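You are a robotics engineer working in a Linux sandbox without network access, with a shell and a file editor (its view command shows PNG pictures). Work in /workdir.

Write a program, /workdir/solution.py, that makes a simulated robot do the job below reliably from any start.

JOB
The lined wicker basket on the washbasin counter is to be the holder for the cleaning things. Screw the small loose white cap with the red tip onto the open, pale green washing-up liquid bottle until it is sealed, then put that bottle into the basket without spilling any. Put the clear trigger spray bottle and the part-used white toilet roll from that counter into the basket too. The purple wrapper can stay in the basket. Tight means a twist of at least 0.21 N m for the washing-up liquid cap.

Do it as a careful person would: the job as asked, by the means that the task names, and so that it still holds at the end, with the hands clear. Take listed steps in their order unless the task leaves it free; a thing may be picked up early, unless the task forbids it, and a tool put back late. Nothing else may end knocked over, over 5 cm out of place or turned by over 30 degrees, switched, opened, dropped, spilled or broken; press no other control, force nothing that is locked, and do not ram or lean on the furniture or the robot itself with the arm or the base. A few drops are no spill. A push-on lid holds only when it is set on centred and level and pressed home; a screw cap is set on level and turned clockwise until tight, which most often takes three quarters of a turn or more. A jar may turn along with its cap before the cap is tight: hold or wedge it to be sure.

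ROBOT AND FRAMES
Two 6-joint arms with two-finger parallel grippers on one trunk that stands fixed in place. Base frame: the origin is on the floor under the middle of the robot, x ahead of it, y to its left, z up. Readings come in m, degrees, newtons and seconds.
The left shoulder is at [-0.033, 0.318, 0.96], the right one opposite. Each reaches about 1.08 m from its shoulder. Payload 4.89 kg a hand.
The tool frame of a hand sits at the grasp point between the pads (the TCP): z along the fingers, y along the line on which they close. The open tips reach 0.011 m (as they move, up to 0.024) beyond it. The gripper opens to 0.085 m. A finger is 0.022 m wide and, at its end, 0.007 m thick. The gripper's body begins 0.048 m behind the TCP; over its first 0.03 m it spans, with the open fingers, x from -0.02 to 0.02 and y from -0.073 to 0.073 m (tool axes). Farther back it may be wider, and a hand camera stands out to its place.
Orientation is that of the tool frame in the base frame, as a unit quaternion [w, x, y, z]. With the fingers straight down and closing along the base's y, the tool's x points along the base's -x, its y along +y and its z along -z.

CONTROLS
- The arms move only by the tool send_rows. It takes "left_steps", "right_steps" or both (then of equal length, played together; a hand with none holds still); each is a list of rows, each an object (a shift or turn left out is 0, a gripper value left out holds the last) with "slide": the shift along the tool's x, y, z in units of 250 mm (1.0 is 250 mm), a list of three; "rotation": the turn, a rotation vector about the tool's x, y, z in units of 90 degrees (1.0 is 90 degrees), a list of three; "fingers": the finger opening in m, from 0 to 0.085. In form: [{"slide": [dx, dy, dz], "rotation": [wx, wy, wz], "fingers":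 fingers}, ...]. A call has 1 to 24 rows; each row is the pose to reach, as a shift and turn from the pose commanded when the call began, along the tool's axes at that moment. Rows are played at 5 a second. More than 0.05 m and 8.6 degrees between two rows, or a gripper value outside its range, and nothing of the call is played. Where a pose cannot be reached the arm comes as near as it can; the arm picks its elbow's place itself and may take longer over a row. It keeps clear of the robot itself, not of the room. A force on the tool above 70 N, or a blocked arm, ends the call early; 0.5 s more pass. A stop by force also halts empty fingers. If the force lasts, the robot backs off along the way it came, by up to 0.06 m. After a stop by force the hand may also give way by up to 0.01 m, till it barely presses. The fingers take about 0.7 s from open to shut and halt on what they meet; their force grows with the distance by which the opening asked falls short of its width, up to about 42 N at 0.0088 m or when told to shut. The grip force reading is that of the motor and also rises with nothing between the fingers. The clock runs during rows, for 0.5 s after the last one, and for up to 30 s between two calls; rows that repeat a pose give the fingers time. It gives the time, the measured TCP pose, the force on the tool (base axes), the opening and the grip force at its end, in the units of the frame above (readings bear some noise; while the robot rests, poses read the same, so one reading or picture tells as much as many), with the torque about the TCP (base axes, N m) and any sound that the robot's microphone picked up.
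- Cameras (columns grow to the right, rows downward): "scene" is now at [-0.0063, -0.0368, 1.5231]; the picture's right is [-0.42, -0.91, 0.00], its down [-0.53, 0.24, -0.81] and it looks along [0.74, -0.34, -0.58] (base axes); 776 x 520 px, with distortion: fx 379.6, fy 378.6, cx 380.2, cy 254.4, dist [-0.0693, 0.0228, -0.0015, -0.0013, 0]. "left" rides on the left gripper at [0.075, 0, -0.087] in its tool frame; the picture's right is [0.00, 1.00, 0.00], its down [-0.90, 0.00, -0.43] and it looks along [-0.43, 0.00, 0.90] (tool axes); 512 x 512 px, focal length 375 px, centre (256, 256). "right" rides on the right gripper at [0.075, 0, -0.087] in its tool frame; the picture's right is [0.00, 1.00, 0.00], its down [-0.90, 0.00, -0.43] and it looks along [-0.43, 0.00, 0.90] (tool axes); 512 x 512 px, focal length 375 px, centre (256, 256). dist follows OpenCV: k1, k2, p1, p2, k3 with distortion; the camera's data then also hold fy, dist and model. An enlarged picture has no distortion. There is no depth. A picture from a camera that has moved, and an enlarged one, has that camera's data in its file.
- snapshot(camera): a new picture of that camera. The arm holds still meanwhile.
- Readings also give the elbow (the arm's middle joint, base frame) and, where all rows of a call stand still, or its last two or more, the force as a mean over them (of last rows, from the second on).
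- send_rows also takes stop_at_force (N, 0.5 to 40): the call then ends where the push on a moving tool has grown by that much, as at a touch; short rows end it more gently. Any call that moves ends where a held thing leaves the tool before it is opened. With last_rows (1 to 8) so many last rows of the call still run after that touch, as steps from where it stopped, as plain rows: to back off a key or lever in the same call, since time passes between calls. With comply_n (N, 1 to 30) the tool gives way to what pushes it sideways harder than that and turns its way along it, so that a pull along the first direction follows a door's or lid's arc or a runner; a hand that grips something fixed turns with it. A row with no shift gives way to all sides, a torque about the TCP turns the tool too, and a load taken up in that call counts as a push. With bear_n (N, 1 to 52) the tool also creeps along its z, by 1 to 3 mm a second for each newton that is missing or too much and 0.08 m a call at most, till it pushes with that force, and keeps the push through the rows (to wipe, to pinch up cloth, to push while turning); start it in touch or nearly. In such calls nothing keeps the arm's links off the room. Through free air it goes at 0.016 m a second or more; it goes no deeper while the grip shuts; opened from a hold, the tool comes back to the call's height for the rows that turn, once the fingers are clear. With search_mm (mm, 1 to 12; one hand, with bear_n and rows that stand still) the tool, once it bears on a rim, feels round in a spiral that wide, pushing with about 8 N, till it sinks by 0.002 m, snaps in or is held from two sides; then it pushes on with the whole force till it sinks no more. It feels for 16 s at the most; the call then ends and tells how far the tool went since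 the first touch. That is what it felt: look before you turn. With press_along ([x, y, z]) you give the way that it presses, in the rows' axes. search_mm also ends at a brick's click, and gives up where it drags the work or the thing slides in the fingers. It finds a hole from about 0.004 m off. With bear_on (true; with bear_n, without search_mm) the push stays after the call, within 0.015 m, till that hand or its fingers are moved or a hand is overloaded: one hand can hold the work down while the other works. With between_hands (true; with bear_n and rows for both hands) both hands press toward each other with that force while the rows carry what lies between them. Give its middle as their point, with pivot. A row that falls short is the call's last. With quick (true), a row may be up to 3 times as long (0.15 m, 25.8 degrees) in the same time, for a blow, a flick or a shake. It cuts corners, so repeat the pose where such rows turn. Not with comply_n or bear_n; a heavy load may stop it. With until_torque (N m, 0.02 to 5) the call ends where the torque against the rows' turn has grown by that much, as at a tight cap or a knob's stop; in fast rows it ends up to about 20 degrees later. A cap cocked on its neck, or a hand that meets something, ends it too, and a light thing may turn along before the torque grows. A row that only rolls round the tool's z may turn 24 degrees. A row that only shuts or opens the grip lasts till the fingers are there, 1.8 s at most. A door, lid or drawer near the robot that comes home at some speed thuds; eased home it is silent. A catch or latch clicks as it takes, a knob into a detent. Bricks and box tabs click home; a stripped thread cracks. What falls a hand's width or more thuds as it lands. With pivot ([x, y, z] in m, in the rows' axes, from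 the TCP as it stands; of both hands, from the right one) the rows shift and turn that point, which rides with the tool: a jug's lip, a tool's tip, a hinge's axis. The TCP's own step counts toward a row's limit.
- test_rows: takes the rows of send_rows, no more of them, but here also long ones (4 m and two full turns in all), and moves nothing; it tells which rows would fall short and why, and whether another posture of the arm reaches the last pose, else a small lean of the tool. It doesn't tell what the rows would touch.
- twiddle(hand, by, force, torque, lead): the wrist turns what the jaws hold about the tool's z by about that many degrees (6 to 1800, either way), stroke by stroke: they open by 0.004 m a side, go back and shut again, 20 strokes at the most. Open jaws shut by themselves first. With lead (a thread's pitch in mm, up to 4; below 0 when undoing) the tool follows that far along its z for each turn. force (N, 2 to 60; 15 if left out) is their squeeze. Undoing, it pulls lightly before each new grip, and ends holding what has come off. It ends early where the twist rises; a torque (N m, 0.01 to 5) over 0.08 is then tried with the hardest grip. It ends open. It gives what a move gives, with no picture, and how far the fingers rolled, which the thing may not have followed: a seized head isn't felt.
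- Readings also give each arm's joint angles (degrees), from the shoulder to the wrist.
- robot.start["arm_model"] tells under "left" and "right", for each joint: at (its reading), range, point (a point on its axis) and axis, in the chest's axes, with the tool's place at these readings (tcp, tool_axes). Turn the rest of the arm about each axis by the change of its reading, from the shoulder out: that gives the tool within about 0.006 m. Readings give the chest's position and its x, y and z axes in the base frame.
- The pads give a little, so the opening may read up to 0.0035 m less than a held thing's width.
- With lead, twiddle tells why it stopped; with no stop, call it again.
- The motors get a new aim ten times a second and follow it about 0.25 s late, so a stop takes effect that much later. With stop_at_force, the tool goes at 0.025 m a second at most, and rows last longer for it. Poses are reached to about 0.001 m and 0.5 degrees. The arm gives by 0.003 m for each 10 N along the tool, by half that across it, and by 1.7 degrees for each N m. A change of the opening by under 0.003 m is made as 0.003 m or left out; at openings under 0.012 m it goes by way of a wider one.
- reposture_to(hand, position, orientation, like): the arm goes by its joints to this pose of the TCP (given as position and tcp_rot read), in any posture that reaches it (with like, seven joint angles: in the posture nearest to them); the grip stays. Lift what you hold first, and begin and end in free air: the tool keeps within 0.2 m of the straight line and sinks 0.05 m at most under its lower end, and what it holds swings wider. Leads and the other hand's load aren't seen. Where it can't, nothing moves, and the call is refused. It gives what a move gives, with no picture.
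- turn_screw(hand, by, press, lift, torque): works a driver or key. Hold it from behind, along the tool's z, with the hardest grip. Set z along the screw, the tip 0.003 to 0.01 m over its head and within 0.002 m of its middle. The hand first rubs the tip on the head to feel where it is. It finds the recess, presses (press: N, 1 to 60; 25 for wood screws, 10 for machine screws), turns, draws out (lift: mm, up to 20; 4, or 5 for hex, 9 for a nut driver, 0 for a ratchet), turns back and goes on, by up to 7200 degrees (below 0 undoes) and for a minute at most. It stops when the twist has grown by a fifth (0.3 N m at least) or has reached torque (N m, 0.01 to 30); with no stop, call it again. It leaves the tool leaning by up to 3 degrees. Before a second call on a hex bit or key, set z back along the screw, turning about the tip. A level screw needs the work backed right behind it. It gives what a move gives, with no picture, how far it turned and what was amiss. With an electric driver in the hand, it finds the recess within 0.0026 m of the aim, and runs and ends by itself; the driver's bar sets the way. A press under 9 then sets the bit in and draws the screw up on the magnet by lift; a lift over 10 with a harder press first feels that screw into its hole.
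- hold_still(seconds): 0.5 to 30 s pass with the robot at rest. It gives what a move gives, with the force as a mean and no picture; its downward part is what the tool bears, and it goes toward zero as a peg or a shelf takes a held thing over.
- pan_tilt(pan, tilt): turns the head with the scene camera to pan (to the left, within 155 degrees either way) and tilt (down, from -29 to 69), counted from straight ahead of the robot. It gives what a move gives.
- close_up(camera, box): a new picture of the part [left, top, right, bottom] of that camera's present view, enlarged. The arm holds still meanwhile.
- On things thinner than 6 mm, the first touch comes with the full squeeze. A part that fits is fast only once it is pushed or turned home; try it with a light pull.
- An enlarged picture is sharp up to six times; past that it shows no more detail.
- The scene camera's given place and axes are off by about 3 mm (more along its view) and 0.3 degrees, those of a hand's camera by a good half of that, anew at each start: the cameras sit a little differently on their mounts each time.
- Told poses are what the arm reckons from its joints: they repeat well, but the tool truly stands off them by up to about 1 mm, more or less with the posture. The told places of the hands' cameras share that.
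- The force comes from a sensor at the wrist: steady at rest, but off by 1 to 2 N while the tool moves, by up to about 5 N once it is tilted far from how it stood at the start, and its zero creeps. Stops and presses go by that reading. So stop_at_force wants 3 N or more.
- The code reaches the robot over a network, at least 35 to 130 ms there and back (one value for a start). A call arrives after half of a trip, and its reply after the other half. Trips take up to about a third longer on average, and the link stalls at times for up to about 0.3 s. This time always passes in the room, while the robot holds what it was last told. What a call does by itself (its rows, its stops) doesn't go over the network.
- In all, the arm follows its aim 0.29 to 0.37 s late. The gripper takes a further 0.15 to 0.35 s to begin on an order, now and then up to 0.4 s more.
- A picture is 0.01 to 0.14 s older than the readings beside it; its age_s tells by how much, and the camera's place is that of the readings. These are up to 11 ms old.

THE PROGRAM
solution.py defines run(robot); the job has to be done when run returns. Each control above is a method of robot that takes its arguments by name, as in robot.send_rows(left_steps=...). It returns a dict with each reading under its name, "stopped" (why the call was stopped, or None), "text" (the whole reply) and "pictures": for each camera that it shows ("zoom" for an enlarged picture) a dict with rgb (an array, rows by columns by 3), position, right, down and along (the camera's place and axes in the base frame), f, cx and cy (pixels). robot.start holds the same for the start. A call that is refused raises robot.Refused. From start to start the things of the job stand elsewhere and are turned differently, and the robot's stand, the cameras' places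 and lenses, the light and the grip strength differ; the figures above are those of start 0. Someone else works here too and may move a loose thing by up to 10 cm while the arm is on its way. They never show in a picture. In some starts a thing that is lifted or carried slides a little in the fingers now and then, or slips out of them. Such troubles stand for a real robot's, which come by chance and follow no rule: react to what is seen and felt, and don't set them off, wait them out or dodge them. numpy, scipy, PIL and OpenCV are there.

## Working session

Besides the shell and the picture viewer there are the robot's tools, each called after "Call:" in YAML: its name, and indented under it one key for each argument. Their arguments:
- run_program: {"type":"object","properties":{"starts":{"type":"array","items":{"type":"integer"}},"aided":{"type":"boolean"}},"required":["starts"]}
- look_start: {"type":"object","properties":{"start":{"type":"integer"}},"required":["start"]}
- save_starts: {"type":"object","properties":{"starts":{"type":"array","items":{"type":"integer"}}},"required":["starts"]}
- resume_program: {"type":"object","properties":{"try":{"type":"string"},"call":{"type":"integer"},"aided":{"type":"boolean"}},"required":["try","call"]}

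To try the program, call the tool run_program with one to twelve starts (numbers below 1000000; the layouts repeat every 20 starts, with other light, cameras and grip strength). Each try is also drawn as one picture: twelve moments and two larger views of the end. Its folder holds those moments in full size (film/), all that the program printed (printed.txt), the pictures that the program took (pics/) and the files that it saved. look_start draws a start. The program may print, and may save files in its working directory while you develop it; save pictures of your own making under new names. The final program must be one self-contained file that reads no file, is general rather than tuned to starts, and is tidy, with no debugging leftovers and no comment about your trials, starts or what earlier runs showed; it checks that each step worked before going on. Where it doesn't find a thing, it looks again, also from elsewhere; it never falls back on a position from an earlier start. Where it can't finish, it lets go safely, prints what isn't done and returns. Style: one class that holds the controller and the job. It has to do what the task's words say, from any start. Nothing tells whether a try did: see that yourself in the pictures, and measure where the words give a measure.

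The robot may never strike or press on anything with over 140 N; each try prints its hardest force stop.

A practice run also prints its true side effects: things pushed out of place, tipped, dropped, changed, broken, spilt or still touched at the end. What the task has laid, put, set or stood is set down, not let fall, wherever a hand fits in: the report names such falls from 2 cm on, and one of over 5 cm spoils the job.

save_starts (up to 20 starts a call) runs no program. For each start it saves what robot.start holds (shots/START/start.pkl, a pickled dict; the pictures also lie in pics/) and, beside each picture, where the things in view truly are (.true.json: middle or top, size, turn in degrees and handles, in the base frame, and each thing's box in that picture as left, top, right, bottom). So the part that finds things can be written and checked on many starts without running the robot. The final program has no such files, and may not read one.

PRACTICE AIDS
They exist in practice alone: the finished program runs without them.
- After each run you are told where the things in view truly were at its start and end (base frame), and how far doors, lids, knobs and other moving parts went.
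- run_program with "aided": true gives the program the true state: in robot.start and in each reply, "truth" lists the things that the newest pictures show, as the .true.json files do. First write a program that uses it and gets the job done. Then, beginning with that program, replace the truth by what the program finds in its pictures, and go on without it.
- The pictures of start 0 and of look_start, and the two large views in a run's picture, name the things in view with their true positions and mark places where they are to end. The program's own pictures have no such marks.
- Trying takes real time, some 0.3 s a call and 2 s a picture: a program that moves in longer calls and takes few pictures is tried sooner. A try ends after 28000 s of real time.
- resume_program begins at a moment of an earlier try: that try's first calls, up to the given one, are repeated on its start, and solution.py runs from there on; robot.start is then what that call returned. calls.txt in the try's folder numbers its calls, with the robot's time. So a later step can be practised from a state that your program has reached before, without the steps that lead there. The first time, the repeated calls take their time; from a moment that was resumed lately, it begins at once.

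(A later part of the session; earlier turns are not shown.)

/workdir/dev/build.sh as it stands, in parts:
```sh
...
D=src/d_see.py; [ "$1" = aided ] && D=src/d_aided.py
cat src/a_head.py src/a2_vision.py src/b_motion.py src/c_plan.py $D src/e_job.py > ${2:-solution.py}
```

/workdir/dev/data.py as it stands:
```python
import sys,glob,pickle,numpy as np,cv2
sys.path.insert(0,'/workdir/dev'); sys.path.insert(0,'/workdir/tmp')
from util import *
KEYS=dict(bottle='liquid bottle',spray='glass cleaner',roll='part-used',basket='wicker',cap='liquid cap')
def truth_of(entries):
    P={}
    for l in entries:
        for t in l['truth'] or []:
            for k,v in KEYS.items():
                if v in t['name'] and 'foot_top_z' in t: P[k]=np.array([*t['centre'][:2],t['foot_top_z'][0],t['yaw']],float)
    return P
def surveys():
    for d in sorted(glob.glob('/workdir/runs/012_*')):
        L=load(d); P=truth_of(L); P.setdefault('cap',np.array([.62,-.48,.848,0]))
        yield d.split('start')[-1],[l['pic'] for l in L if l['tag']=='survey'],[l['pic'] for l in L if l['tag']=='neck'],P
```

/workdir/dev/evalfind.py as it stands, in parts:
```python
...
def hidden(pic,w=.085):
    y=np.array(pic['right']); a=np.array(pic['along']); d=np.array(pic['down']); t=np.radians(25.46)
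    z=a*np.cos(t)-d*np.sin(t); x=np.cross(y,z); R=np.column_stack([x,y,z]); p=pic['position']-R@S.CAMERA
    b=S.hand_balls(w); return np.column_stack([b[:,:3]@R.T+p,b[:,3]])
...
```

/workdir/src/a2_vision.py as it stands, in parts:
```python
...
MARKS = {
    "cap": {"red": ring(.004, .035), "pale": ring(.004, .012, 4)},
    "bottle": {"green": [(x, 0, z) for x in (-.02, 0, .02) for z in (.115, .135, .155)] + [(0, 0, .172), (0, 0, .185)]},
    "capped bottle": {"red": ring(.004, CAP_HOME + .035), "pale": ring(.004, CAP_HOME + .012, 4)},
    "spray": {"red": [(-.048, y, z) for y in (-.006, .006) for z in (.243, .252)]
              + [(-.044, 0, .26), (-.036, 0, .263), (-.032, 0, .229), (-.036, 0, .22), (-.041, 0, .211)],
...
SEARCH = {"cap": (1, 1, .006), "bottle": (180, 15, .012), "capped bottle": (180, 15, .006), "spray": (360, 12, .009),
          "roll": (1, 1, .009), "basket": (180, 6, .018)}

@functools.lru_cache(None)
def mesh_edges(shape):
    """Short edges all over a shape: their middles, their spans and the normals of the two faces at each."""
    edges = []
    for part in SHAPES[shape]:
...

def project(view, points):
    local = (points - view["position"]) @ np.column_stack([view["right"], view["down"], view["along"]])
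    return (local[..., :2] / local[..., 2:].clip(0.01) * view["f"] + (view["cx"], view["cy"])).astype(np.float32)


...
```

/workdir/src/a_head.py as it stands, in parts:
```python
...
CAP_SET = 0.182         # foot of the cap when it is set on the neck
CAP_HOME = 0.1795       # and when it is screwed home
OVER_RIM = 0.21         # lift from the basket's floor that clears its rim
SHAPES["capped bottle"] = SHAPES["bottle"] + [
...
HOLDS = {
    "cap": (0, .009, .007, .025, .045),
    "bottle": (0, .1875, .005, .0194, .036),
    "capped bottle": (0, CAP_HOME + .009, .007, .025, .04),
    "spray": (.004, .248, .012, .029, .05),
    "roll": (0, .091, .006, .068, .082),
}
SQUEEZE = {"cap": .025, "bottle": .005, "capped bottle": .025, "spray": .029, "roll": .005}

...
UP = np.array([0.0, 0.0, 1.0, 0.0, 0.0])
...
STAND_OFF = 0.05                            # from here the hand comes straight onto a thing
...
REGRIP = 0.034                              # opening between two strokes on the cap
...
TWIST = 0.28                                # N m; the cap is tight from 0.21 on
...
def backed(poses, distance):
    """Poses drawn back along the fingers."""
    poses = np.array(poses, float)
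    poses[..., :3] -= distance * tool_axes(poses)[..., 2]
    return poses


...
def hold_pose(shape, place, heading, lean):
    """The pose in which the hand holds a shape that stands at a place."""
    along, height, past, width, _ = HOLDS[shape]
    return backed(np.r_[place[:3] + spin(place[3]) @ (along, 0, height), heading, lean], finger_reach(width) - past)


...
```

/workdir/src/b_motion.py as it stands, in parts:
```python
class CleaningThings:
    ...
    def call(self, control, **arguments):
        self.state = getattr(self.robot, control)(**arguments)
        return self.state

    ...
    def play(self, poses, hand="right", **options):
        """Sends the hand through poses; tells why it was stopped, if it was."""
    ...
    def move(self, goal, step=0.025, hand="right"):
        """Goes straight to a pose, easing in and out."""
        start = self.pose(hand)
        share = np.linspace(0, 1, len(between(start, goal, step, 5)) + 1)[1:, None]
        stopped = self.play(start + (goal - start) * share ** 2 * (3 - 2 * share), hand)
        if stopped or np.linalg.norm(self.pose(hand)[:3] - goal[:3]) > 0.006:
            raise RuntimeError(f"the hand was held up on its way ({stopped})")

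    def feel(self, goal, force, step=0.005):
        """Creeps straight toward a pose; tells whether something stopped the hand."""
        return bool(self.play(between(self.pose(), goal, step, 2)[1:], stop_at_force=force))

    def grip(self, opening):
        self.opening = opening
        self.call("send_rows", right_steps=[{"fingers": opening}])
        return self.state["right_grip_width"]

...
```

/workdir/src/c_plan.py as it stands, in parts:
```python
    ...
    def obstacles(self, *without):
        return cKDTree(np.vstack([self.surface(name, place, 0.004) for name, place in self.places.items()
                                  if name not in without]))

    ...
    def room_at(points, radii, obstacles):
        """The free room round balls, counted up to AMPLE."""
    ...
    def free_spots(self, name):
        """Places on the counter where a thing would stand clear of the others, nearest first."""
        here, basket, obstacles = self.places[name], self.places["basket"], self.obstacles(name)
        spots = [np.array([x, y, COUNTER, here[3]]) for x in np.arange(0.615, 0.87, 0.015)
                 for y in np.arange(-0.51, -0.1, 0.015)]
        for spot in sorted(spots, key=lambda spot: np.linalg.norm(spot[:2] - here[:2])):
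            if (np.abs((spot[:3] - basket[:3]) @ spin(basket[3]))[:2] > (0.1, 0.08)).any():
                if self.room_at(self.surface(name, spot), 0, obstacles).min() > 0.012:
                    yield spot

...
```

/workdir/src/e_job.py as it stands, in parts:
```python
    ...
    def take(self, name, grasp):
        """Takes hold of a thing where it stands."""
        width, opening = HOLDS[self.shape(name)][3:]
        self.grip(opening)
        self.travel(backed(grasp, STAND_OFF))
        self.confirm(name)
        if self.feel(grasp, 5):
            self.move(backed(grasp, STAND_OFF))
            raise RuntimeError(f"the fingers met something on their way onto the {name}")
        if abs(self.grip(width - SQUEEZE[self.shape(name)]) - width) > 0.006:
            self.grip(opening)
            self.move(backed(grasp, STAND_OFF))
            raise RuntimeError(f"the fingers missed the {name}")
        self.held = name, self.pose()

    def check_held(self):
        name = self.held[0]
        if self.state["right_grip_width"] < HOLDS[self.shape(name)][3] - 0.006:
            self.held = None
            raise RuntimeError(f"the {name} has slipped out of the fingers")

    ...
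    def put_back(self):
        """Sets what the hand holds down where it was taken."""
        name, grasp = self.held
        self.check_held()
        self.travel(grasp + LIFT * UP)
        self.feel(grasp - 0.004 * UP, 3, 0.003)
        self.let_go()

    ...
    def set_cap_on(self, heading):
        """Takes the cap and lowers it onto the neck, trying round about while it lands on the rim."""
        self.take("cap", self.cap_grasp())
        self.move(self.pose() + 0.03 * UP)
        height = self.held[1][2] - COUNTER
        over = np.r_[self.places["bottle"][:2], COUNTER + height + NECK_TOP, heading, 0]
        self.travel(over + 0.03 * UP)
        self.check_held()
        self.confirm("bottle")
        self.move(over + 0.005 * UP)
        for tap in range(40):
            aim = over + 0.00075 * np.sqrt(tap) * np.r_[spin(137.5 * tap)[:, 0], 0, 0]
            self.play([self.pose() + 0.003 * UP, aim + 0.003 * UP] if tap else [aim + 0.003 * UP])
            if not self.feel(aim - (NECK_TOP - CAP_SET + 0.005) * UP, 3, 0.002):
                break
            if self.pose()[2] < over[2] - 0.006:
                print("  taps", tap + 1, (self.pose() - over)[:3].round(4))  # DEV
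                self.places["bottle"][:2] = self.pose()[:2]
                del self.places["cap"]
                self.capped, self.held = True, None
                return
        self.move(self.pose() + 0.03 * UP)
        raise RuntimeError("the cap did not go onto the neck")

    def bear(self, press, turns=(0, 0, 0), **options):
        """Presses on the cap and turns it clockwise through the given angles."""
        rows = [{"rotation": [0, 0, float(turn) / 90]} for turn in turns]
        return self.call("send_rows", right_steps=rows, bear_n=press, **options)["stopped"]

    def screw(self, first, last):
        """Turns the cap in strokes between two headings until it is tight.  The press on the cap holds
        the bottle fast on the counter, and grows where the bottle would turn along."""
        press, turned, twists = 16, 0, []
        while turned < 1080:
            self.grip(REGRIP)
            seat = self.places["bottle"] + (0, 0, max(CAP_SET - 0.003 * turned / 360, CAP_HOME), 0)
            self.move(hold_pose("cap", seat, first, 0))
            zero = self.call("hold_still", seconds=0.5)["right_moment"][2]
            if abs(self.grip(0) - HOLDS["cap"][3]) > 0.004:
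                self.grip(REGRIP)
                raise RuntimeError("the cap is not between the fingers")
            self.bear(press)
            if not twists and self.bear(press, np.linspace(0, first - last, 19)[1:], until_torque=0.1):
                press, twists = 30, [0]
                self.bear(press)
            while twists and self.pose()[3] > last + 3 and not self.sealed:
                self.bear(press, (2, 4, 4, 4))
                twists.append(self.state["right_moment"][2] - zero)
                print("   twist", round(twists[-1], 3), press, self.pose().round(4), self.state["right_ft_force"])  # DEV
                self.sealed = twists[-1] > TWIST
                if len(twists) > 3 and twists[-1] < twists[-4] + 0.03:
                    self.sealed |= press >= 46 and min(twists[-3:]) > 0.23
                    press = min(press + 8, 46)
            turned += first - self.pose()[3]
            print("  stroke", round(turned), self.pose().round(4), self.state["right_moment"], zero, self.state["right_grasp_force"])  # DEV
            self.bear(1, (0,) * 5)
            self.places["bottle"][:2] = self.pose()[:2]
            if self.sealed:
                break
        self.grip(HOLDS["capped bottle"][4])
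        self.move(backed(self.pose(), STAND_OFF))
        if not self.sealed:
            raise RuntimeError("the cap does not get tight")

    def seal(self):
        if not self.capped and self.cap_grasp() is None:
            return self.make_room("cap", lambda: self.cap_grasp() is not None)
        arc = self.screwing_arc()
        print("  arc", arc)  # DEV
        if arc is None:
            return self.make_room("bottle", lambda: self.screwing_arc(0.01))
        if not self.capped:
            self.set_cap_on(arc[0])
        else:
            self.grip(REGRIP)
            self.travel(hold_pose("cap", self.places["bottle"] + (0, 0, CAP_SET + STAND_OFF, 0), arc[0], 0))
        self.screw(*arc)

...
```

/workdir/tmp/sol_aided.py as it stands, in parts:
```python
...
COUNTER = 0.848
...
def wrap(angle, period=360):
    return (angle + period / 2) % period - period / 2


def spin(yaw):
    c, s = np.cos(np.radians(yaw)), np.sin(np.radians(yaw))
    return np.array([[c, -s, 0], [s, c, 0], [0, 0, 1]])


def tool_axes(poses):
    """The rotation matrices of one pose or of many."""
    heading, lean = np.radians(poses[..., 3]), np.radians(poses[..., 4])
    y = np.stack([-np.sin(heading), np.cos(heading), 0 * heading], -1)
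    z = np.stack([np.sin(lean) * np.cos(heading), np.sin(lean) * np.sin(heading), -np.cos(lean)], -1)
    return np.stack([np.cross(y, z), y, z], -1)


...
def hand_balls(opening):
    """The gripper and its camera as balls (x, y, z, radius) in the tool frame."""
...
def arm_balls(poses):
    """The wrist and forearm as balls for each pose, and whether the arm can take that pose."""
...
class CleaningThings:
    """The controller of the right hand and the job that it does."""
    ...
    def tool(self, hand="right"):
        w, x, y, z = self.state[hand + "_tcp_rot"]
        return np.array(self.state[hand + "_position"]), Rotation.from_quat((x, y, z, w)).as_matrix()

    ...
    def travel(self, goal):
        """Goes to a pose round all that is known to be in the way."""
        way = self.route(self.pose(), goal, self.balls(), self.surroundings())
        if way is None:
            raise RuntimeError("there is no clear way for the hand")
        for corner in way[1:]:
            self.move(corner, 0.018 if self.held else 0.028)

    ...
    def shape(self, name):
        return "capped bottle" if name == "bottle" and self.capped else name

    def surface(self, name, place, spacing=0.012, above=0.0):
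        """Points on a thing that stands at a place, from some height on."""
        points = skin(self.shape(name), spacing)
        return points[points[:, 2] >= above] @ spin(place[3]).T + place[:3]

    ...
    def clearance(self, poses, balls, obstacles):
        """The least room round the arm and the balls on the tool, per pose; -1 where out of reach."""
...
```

View /workdir/tmp/a.png

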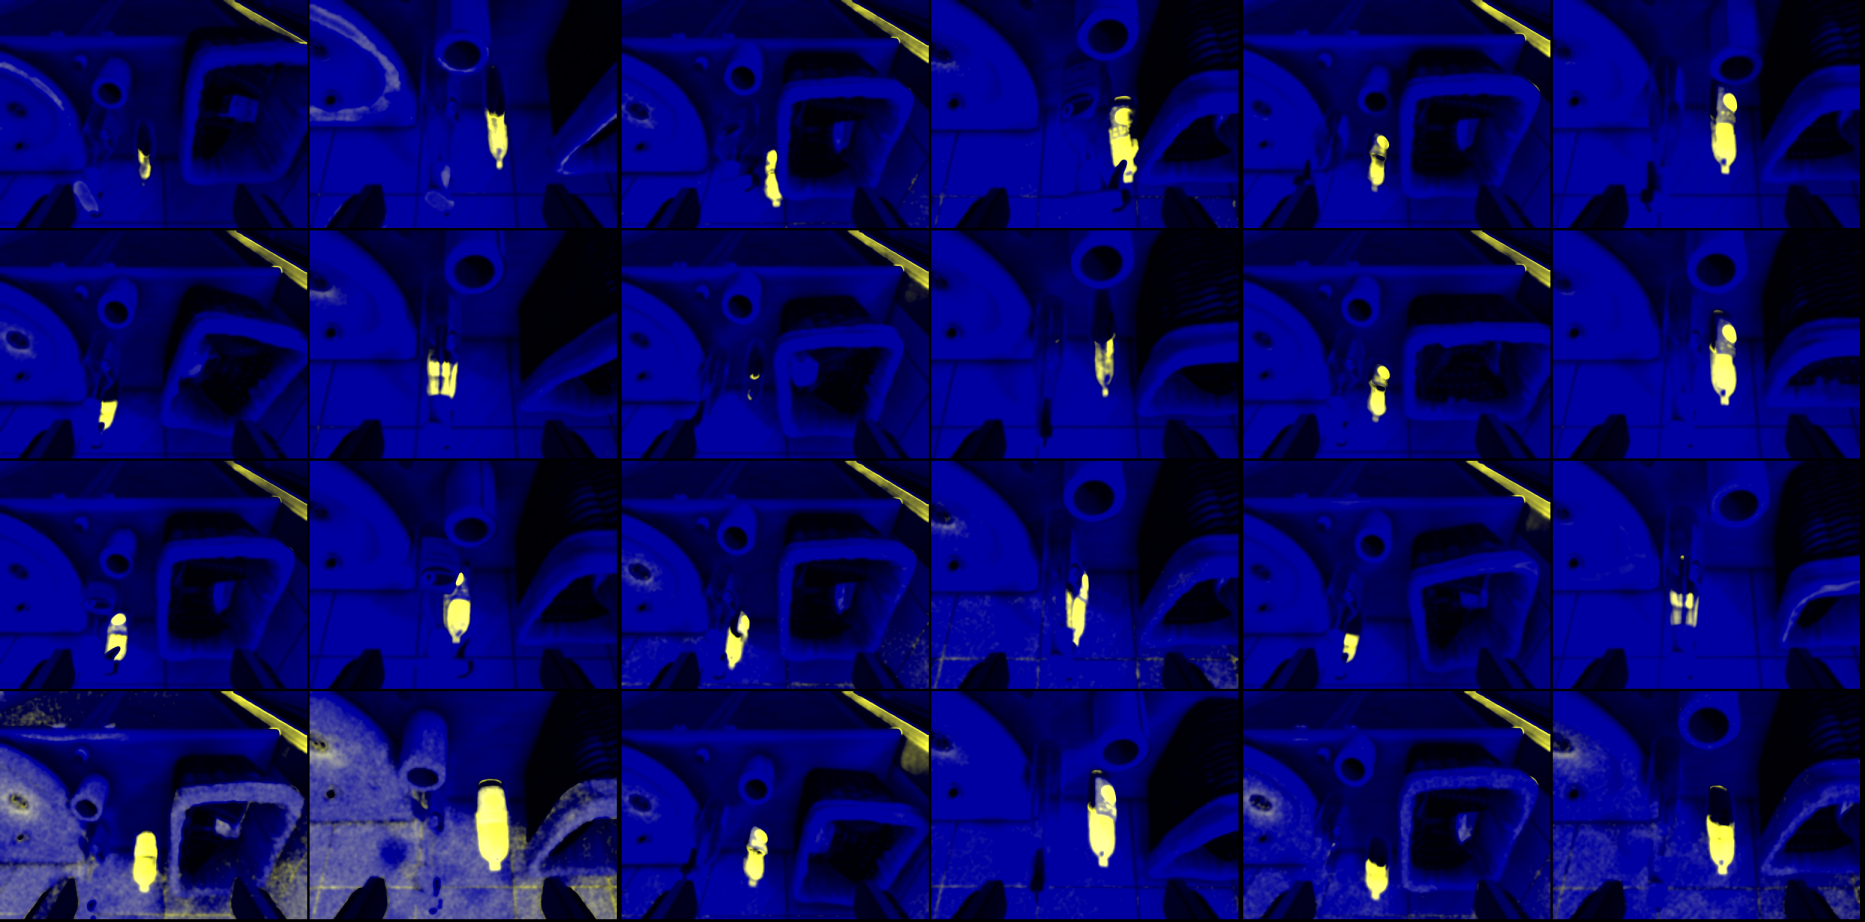

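```bash
cd /workdir && cp -r src tmp/src_ctx2 && python3 - <<'E'
import re
s=open('src/a2_vision.py').read()
a=s.index('def project(')
s=s[:a]+'''def depths(view, points):
    return (points - view["position"]) @ view["along"]


def project(view, points):
    local = (points - view["position"]) @ np.column_stack([view["right"], view["down"], view["along"]])
    return (local[..., :2] / local[..., 2:].clip(0.01) * view["f"] + (view["cx"], view["cy"])).astype(np.float32)


def sample(view, layer, points):
    """The values of a layer of a view at points that are indexed by two numbers."""
    return cv2.remap(view[layer], project(view, points) - 0.5, None, cv2.INTER_LINEAR)


def ramp(value, low, high):
    return ((value - low) / (high - low)).clip(0, 1)


def make_view(picture):
    """A picture with layers for its colours and its edges.  White is the colour of the tiles and the basin."""
    colour = cv2.GaussianBlur(picture["rgb"] + np.float32(4), None, 1)
    low, high = np.percentile(colour[..., 2], (70, 94))
    colour /= np.median(colour[(colour[..., 2] >= low) & (colour[..., 2] <= high)], 0)
    red, green, blue = np.log(colour).transpose(2, 0, 1)
    across, down = (cv2.Sobel(np.sqrt(colour), cv2.CV_32F, dx, 1 - dx, scale=1 / 8) for dx in (1, 0))
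    return dict(
        picture,
        red=ramp(red - green, 0.5, 0.75) * ramp(red - blue, 0.7, 0.9) * ramp(red, -1.5, -1.1),
        green=ramp(cv2.GaussianBlur(green - 0.65 * red - 0.35 * blue, None, 2), 0.02, 0.07) * ramp(green, -1.4, -0.9),
        dark=ramp(green, -0.6, -1.1),
        pale=ramp(green, -0.8, -0.4) * ramp(np.abs(red - blue), 0.33, 0.2),
        edges=np.dstack([(a * b).mean(2) for a, b in ((across, across), (across, down), (down, down))]),
        screen=np.full(green.shape, 5, np.float32))


def screened(view, balls):
    """A view in which balls (x, y, z, radius) hide what lies behind them."""
    screen, depth = view["screen"].copy(), depths(view, balls[:, :3])
    centres, radii = project(view, balls[:, :3]).astype(int), view["f"] * balls[:, 3] / depth.clip(0.01)
    for i in np.argsort(-depth)[:np.sum(depth > 0.04)]:
        cv2.circle(screen, centres[i].tolist(), int(radii[i]), depth[i], -1)
    return dict(view, screen=np.minimum(screen, view["screen"]))


def shown(view, points):
    return sample(view, "screen", points) > depths(view, points).clip(0.01)


def colour_match(views, shape, yaw, spots):
    """How well the colours fit a shape that stands at each of the spots, from 0 to 1."""
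    match = 1
    for layer, points in MARKS[shape].items():
        points = spots[:, None] + np.array(points) @ spin(yaw).T
        seen = np.array([shown(view, points) for view in views])
        values = np.array([sample(view, layer, points) for view in views])
        match = match * (seen * values).mean((0, 2)) / seen.mean((0, 2)).clip(0.35)
    return match ** (1 / len(MARKS[shape]))


def contour(view, shape, place):
    """Where a shape shows edges in a view: points from its foot, their normals in the picture, their lengths."""
    middle, span, one, other = mesh_edges(shape) @ spin(place[3]).T
    sight = view["position"] - place[:3] - middle
    front = (one * sight).sum(1) > 0, (other * sight).sum(1) > 0
    shows = (front[0] != front[1]) | (front[0] & ((one * other).sum(1) < 0.5))
    middle, span = middle[shows], span[shows]
    run = project(view, place[:3] + middle + span / 2) - project(view, place[:3] + middle - span / 2)
    length = np.linalg.norm(run, axis=1) + 1e-6
    return middle, run[:, ::-1] * (1, -1) / length[:, None], length / view["f"]


def edge_match(views, shape, yaw, spots):
    """How well the edges fit a shape that stands at each of the spots, which lie close together."""
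    total, seen, whole = 0, 0, 0
    for view in views:
        points, normals, lengths = contour(view, shape, np.r_[spots.mean(0), yaw])
        weights = lengths * shown(view, spots.mean(0) + points[None])[0]
        xx, xy, yy = sample(view, "edges", spots[:, None] + points).transpose(2, 0, 1)
        across = (xx * normals[:, 0] ** 2 + 2 * xy * normals.prod(1) + yy * normals[:, 1] ** 2).clip(0)
        across, along = np.sqrt(across), np.sqrt((xx + yy - across).clip(0))
        total = total + ((across - 1.5 * along).clip(0) / (across + 0.012)) @ weights
        seen, whole = seen + weights.sum(), whole + lengths.sum()
    return total / max(seen, 0.25 * whole)


def patch(centre, reach, count):
    """A level square grid of points."""
    steps = np.linspace(-reach, reach, count)
    return centre[:3] + np.array([(dx, dy, 0) for dx in steps for dy in steps])


def best_fit(views, shape, guesses, reach, count=13):
    """The best match near any of the guessed places: (match, place)."""
    fits = []
    for guess in guesses:
        spots = patch(guess, reach, count)
        match = edge_match(views, shape, guess[3], spots) * (0.3 + colour_match(views, shape, guess[3], spots))
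        fits.append((match.max(), np.r_[spots[match.argmax()], guess[3]]))
    return max(fits, key=lambda fit: fit[0])


def find(views, shape, spots):
    """The place of a shape that stands somewhere about the spots: (match, place)."""
    turn, step, reach = SEARCH[shape]
    guesses = [np.r_[spots[colour_match(views, shape, yaw, spots).argmax()], yaw] for yaw in range(0, turn, step)]
    place = best_fit(views, shape, guesses, reach)[1]
    for turns, reach in (((-1, -0.5, 0, 0.5, 1), reach / 3), ((-0.25, 0, 0.25), 0.0012)):
        match, place = best_fit(views, shape, [place + (0, 0, 0, step * t) for t in turns], reach, 9)
    return match, place
'''
open('src/a2_vision.py','w').write(s)
E
cat > src/d_see.py <<'E'

    # ------------------------------------------------------------------ seeing

    def look(self):
        """A view from the hand's camera, less what the hand and its load hide."""
        position, axes = self.tool()
        balls = self.balls()
        view = make_view(self.robot.snapshot(camera="right")["pictures"]["right"])
        return screened(view, np.column_stack([balls[:, :3] @ axes.T + position, balls[:, 3].clip(0.006) + 0.002]))

    def behind(self, views, names):
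        """The views less what some things hide."""
        for name in names:
            points = self.surface(name, self.places[name], 0.005, CLEAR_UP_TO.get(name, 0))
            views = [screened(view, np.column_stack([points, np.full(len(points), 0.005)])) for view in views]
        return views

    def in_basket(self, points):
        basket = self.places["basket"]
        return (np.abs((points - basket[:3]) @ spin(basket[3]))[..., :2] < (0.1, 0.08)).all(-1)

    def make_out(self, views):
        """Finds the things in the views, on the counter or in the basket; tells which are missing."""
        self.places, missing = {}, []
        spots = np.array([(x, y, COUNTER) for x in np.arange(0.58, 0.89, 0.006) for y in np.arange(-0.57, -0.09, 0.006)])
        for name in ("basket", "roll", "spray", "bottle", "cap")[:4 if self.capped else 5]:
            match, place = find(views, self.shape(name), spots)
            self.note(name, match, place)  # DEV
            if match < LEAST_MATCH[self.shape(name)]:
                missing.append(name)
                continue
            self.places[name] = place
            views = self.behind(views, [name])
            if name == "basket":
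                place[3] = wrap(place[3], 180)
                spots[self.in_basket(spots), 2] += BASKET_FLOOR
        return missing

    def survey(self):
        """Looks at the counter from several sides, and from more if something is missing."""
        views = []
        for round_ in VIEWPOINTS:
            for pose in round_:
                self.travel(np.array(pose, float))
                views.append(self.look())
            missing = self.make_out(views)
            if not missing:
                return
        raise RuntimeError(f"the {missing[0]} is nowhere to be seen")

    def confirm(self, name):
        """Checks from close by that a thing still stands where it was seen; tells by how much that was off."""
        before = self.places[name]
        views = self.behind([self.look()], set(self.places) - {name, *(self.held or ())[:1]})
        match, place = best_fit(views, self.shape(name), [before], 0.008, 33)
        self.note(name, match, place)  # DEV
        if match < LEAST_MATCH[self.shape(name)]:
            raise RuntimeError(f"the {name} is no longer where it was")
        self.places[name] = place
        return np.r_[place[:3] - before[:3], 0, 0]

    def note(self, *a):  # DEV
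        pass  # DEV
E
python3 - <<'E'
import numpy as np,sys
sys.path.insert(0,'/workdir/tmp'); import sol_aided as S
for c,h,p in (((0.43,-0.24,1.38),0,42),((0.60,-0.40,1.36),0,58),((0.50,-0.25,1.20),-22,26),((0.44,-0.41,1.15),0,22),((0.49,-0.56,1.17),27,22),((0.6,-0.25,1.42),0,66),((.55,-.52,1.3),15,48),((.52,-.2,1.3),-30,45)):
    q=np.array([0,0,0,h,90-p-25.46]); q[:3]=np.array(c)-S.tool_axes(q)@S.CAMERA
    print(q.round(3), S.CleaningThings.clearance(S.CleaningThings,q,S.hand_balls(.085),S.cKDTree([[5,5,5]])) if 0 else S.arm_balls(q[None])[2])
E
```

```text
[ 0.533 -0.24   1.328  0.    22.54 ] [ True]
[ 0.684 -0.4    1.282  0.     6.54 ] [ True]
[  0.605  -0.292   1.179 -22.     38.54 ] [ True]
[ 0.554 -0.41   1.137  0.    42.54 ] [ True]
[ 0.592 -0.508  1.157 27.    42.54 ] [ True]
[ 0.673 -0.25   1.331  0.    -1.46 ] [False]
[ 0.643 -0.495  1.238 15.    16.54 ] [ True]
[  0.606  -0.25    1.243 -30.     19.54 ] [ True]
```

```bash
cd /workdir && python3 - <<'E'
s=open('src/a_head.py').read()
s=s.replace('''SQUEEZE = {"cap": .025, "bottle": .005, "capped bottle": .025, "spray": .029, "roll": .005}''','''SQUEEZE = {"cap": .025, "bottle": .005, "capped bottle": .025, "spray": .029, "roll": .009}''')
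s=s.replace('''OVER_RIM = 0.21 ''','''BASKET_FLOOR = 0.011
OVER_RIM = 0.21 ''')
open('src/a_head.py','w').write(s)
s=open('src/a2_vision.py').read()
s=s.replace('''

@functools.lru_cache(None)
def mesh_edges''','''LEAST_MATCH = {"cap": .1, "bottle": .1, "capped bottle": .1, "spray": .1, "roll": .2, "basket": .15}
CLEAR_UP_TO = {"bottle": .178, "spray": .195}       # below this height one sees through them

# Poses from which the hand looks at the counter; the second lot is for when something stays hidden.
VIEWPOINTS = [
    [(.533, -.24, 1.328, 0, 22.5), (.684, -.4, 1.282, 0, 6.5), (.605, -.292, 1.179, -22, 38.5),
     (.554, -.41, 1.137, 0, 42.5), (.592, -.508, 1.157, 27, 42.5)],
    [(.643, -.495, 1.238, 15, 16.5), (.66, -.34, 1.2, 0, 0), (.606, -.25, 1.243, -30, 19.5)],
]


@functools.lru_cache(None)
def mesh_edges''')
open('src/a2_vision.py','w').write(s)
s=open('src/c_plan.py').read()
s=s.replace('''        return cKDTree(np.vstack([self.surface(name, place, 0.004) for name, place in self.places.items()
                                  if name not in without]))''','''        points = [self.surface(name, place, 0.004) for name, place in self.places.items() if name not in without]
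        return cKDTree(np.vstack([np.zeros(3)] + points))''')
s=s.replace('''        here, basket, obstacles = self.places[name], self.places["basket"], self.obstacles(name)
        spots = [np.array([x, y, COUNTER''','''        here, obstacles = self.places[name], self.obstacles(name)
        spots = [np.array([x, y, COUNTER''')
s=s.replace('''            if (np.abs((spot[:3] - basket[:3]) @ spin(basket[3]))[:2] > (0.1, 0.08)).any():
                if self.room_at(self.surface(name, spot), 0, obstacles).min() > 0.012:
                    yield spot''','''            if not self.in_basket(spot[:3]) and self.room_at(self.surface(name, spot), 0, obstacles).min() > 0.012:
                yield spot''')
open('src/c_plan.py','w').write(s)
s=open('src/e_job.py').read()
s=s.replace('''        self.confirm(name)
        if self.feel(grasp, 5):''','''        grasp = grasp + self.confirm(name)
        self.move(backed(grasp, STAND_OFF - 0.005))
        if self.feel(grasp, 5):''')
s=s.replace('''        self.confirm("bottle")
        self.move(over + 0.005 * UP)''','''        over += self.confirm("bottle")
        self.move(over + 0.005 * UP)''')
s=s.replace("over[2] - 0.006:","over[2] - 0.004:")
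a=s.index("    def bear(");b=s.index("    def seal(")
s=s[:a]+'''    def bear(self, press, turns=(0, 0, 0), **options):
        """Presses on the cap and turns it clockwise through the given angles; tells the twist on the wrist."""
        pose = self.pose()
        self.play([np.r_[pose[:3], pose[3] - turn, 0] for turn in turns], bear_n=press, **options)
        return self.state["right_moment"][2]

    def screw(self, first, last):
        """Turns the cap in strokes between two headings until it is tight.  The press on the cap holds
        the bottle fast on the counter, and grows where the bottle would turn along."""
        press, turned, twists = 36, 0, [0]
        for _ in range(16):
            self.grip(REGRIP)
            foot = max(CAP_SET - 0.003 * turned / 360, CAP_HOME)
            seat = hold_pose("cap", self.places["bottle"] + (0, 0, foot, 0), first, 0)
            self.move(seat)
            zero = np.mean([self.call("hold_still", seconds=0.5)["right_moment"][2] for _ in range(3)])
            if abs(self.grip(0) - HOLDS["cap"][3]) > 0.004:
                break
            self.bear(22)
            for _ in range(30):
                arc = self.pose()[3] - last
                if self.sealed or arc < 5 or self.pose()[2] < seat[2] - 0.005:
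                    break
                if max(twists[-2:]) < 0.07:
                    twists.append(self.bear(22, np.arange(4, arc + 2, 4), until_torque=0.1) - zero)
                    continue
                twists.append(self.bear(press, (0, 0, 2, 4, 4, 4)) - zero)
                print("   twist", round(twists[-1], 3), press, self.pose().round(4), self.state["right_ft_force"])  # DEV
                self.sealed = np.mean(twists[-2:]) > TWIST
                if len(twists) > 4 and twists[-1] < twists[-3] + 0.03:
                    self.sealed |= press == 48 and np.mean(twists[-4:]) > 0.24
                    press = min(press + 4, 48)
            turned += first - self.pose()[3]
            print("  stroke", round(turned), self.pose().round(4), round(twists[-1], 3), round(zero, 3), self.state["right_grasp_force"])  # DEV
            self.bear(1, (0,) * 5)
            self.places["bottle"][:2] = self.pose()[:2]
            if self.sealed:
                break
        self.grip(HOLDS["capped bottle"][4])
        self.move(backed(self.pose(), STAND_OFF))
        if not self.sealed:
            raise RuntimeError("the cap does not get tight")

'''+s[b:]
s=s.replace('''        self.check_held()
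        self.feel(goal - (0 if''','''        self.check_held()
        goal = goal + self.confirm("basket")
        self.move(goal + (OVER_RIM - 0.005) * UP)
        self.feel(goal - (0 if''')
open('src/e_job.py','w').write(s)
E
cat > src/z_dev.py <<'E'


import pickle, time
np.set_printoptions(precision=4, suppress=True, linewidth=200)
KEYS = dict(bottle='liquid bottle', spray='glass cleaner', roll='part-used', basket='wicker')


class Dev(CleaningThings):
    def __init__(self, robot):
        super().__init__(robot)
        self.log, self.true, self.tag = [], {}, None
        self.aided = bool(robot.start.get('truth'))
        snapshot = robot.snapshot
        outer = self

        class Proxy:
            def __getattr__(_, k):
                return getattr(robot, k)

            def snapshot(_, camera):
                r = snapshot(camera=camera)
                outer.learn(r.get('truth') or [])
                outer.log.append(dict(tag=outer.tag, pic=r['pictures'][camera], truth=r.get('truth'), true=dict(outer.true),
                                      tool=outer.tool(), balls=outer.balls(), places={k: v.copy() for k, v in outer.places.items()},
                                      held=outer.held, capped=outer.capped, stowed=set(outer.stowed), time=outer.state['time']))
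                return r
        self.robot = Proxy()

    def learn(self, T):
        for k, v in KEYS.items():
            for t in T:
                if v in t['name'] and 'foot_top_z' in t:
                    new = np.array([*t['centre'][:2], t['foot_top_z'][0], wrap(t['yaw'], 180) if k == 'basket' else t['yaw']], float)
                    if t['tilt'] > 3: print('  TILT', k, t['tilt'], t['centre'], self.state['time'])
                    self.true[k] = new
                    break

    def note(self, name, match, place):
        t = self.true.get(name)
        e = '' if t is None else ' err %.1f %.1f y%.0f' % (*(1000 * (place - t)[:2]), wrap(place[3] - t[3], SEARCH[self.shape(name)][0]))
        print('   %s %s m%.2f %s%s' % (self.tag, name, match, place.round(4), e))

    def survey(self):
        self.tag = 'survey%d' % len(self.log)
        try:
            super().survey()
        except RuntimeError as e:
            if not (self.aided and ORACLE): raise
            print('VISION', e)
        if self.aided and ORACLE:
            for k, t in self.true.items():
                if k not in self.places or np.linalg.norm((self.places[k] - t)[:2]) > .008 or abs(wrap(self.places[k][3] - t[3], SEARCH[self.shape(k)][0])) > 25:
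                    print('OVERRIDE', k)
                    self.places[k] = t.copy()

    def confirm(self, name):
        self.tag = 'confirm:' + name
        before = self.places[name].copy()
        try:
            shift = super().confirm(name)
        except RuntimeError as e:
            if not (self.aided and ORACLE) or np.linalg.norm((self.true.get(name, before) - before)[:2]) > .01: raise
            print('VISION', e)
            return np.zeros(5)
        if self.aided and ORACLE and name in self.true and np.linalg.norm((self.true[name] - self.places[name])[:2]) > .005:
            print('OVERRIDE', name, self.true[name] - before)
            self.places[name] = before
            if np.linalg.norm((self.true[name] - before)[:2]) > .01: raise RuntimeError('moved')
            return np.zeros(5)
        return shift


def run(robot):
    job = Dev(robot)
    try:
        job.run()
    finally:
        pickle.dump(job.log, open('log.pkl', 'wb'))
E
cat > dev/build.sh <<'E'
#!/bin/sh
# build.sh oracle|dev|real [out]
cd /workdir
O=${2:-solution.py}
cat src/a_head.py src/a2_vision.py src/b_motion.py src/c_plan.py src/d_see.py src/e_job.py > $O
case $1 in
 oracle) cat src/z_dev.py >> $O; echo "ORACLE = True" >> $O;;
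 dev) cat src/z_dev.py >> $O; echo "ORACLE = False" >> $O;;
 real) grep -v '# DEV$' $O > $O.t; mv $O.t $O;;
esac
E
dev/build.sh oracle; dev/build.sh dev tmp/sol.py
cat > tmp/old.py <<'E'
import sys,time; sys.path.insert(0,'/workdir/dev')
from data import *
import sol as S
def tool_of(pic):
    y=np.array(pic['right']); a=np.array(pic['along']); d=np.array(pic['down']); t=np.radians(25.46)
    z=a*np.cos(t)-d*np.sin(t); x=np.cross(y,z); R=np.column_stack([x,y,z]); return pic['position']-R@S.CAMERA,R
for s,V,N,P in surveys():
    class R: start={'right_grip_width':.085}
    j=S.CleaningThings(R); W=[]; t=time.time()
    for pic in V:
        R.snapshot=lambda camera:{'pictures':{'right':pic}}; j.tool=lambda:tool_of(pic); W.append(j.look())
    o=['%7s'%s]
    j.note=lambda k,m,p:o.append('%s %5.1f %5.1f %4.0f m%.2f'%(k[:3],*(p-P[k])[:2]*1e3,S.wrap((p-P[k])[3],S.SEARCH[k][0]),m))
    j.make_out(W); print(' | '.join(o),'%.0fs'%(time.time()-t),flush=True)
E
python3 tmp/old.py
```

```text
    104 | bas   2.7  -5.7    2 m0.35 | rol  -3.5   0.5    0 m0.71 | spr  -1.0  -0.5    4 m0.23 | bot  -2.9   0.4    4 m0.32 | cap  -3.0   1.0   -0 m0.36 5s
   1054 | bas   0.8  -2.6    2 m0.34 | rol   1.8  -2.3    0 m0.75 | spr   1.0  -1.2   -1 m0.38 | bot   3.0  -1.0  -12 m0.33 | cap   2.2  -2.5   -0 m0.39 5s
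     20 | bas  -3.4  -1.7    0 m0.35 | rol  -3.0   1.5    0 m0.68 | spr  -1.5   1.5    1 m0.36 | bot  -4.4   2.7   -5 m0.40 | cap  -3.5   4.0    0 m0.36 5s
   2026 | bas   2.9  -4.3   -0 m0.33 | rol  -1.3   2.0   -0 m0.82 | spr   2.8   0.2   -2 m0.25 | bot   1.3   0.0   -2 m0.50 | cap  -1.5   2.0    0 m0.41 5s
   3047 | bas   4.3   0.0   -1 m0.34 | rol  -1.0  -1.0   -0 m0.79 | spr  -0.0  -0.3    0 m0.36 | bot   1.3   0.0   -7 m0.30 | cap  -2.0  -1.0   -0 m0.37 5s
  31417 | bas  -3.2  -1.9    0 m0.40 | rol  -1.8   0.8    0 m0.69 | spr   0.0   1.3    1 m0.26 | bot  -2.4   2.3   -5 m0.41 | cap  -2.3   2.4    0 m0.38 5s
     41 | bas  -0.7  -3.8    0 m0.36 | rol  -1.6  -0.0    0 m0.76 | spr   2.0   0.3    3 m0.40 | bot  -2.7   0.0    6 m0.45 | cap  -1.2   0.5   -0 m0.40 5s
  50089 | bas   4.4   2.2    0 m0.33 | rol   3.0   1.6    0 m0.76 | spr   5.3   0.7   -2 m0.23 | bot  -1.9   1.3   -7 m0.47 | cap   3.2   0.8    0 m0.31 5s
     62 | bas  -1.6  -3.6   -0 m0.34 | rol  -1.0  -0.7   -0 m0.78 | spr   3.2  -0.7   -2 m0.23 | bot   0.4  -2.0    0 m0.46 | cap  -1.7   0.3   -0 m0.41 5s
 700031 | bas   0.4   0.1    2 m0.36 | rol  -0.4   2.0   -0 m0.63 | spr   2.5   1.0    1 m0.20 | bot  -1.4   0.7   -1 m0.50 | cap   1.0   1.5   -0 m0.37 5s
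     83 | bas   3.3  -3.3    0 m0.36 | rol   0.5   0.8   -0 m0.80 | spr   3.1   0.1   -1 m0.35 | bot   1.3   1.4   -1 m0.47 | cap   1.5   0.5   -0 m0.40 5s
 999999 | bas  -1.0  -5.6    0 m0.34 | rol   0.7  -0.9   -0 m0.76 | spr   4.2  -1.7   -1 m0.19 | bot   0.8  -0.7   -6 m0.51 | cap   0.0  -2.0    0 m0.33 5s
```

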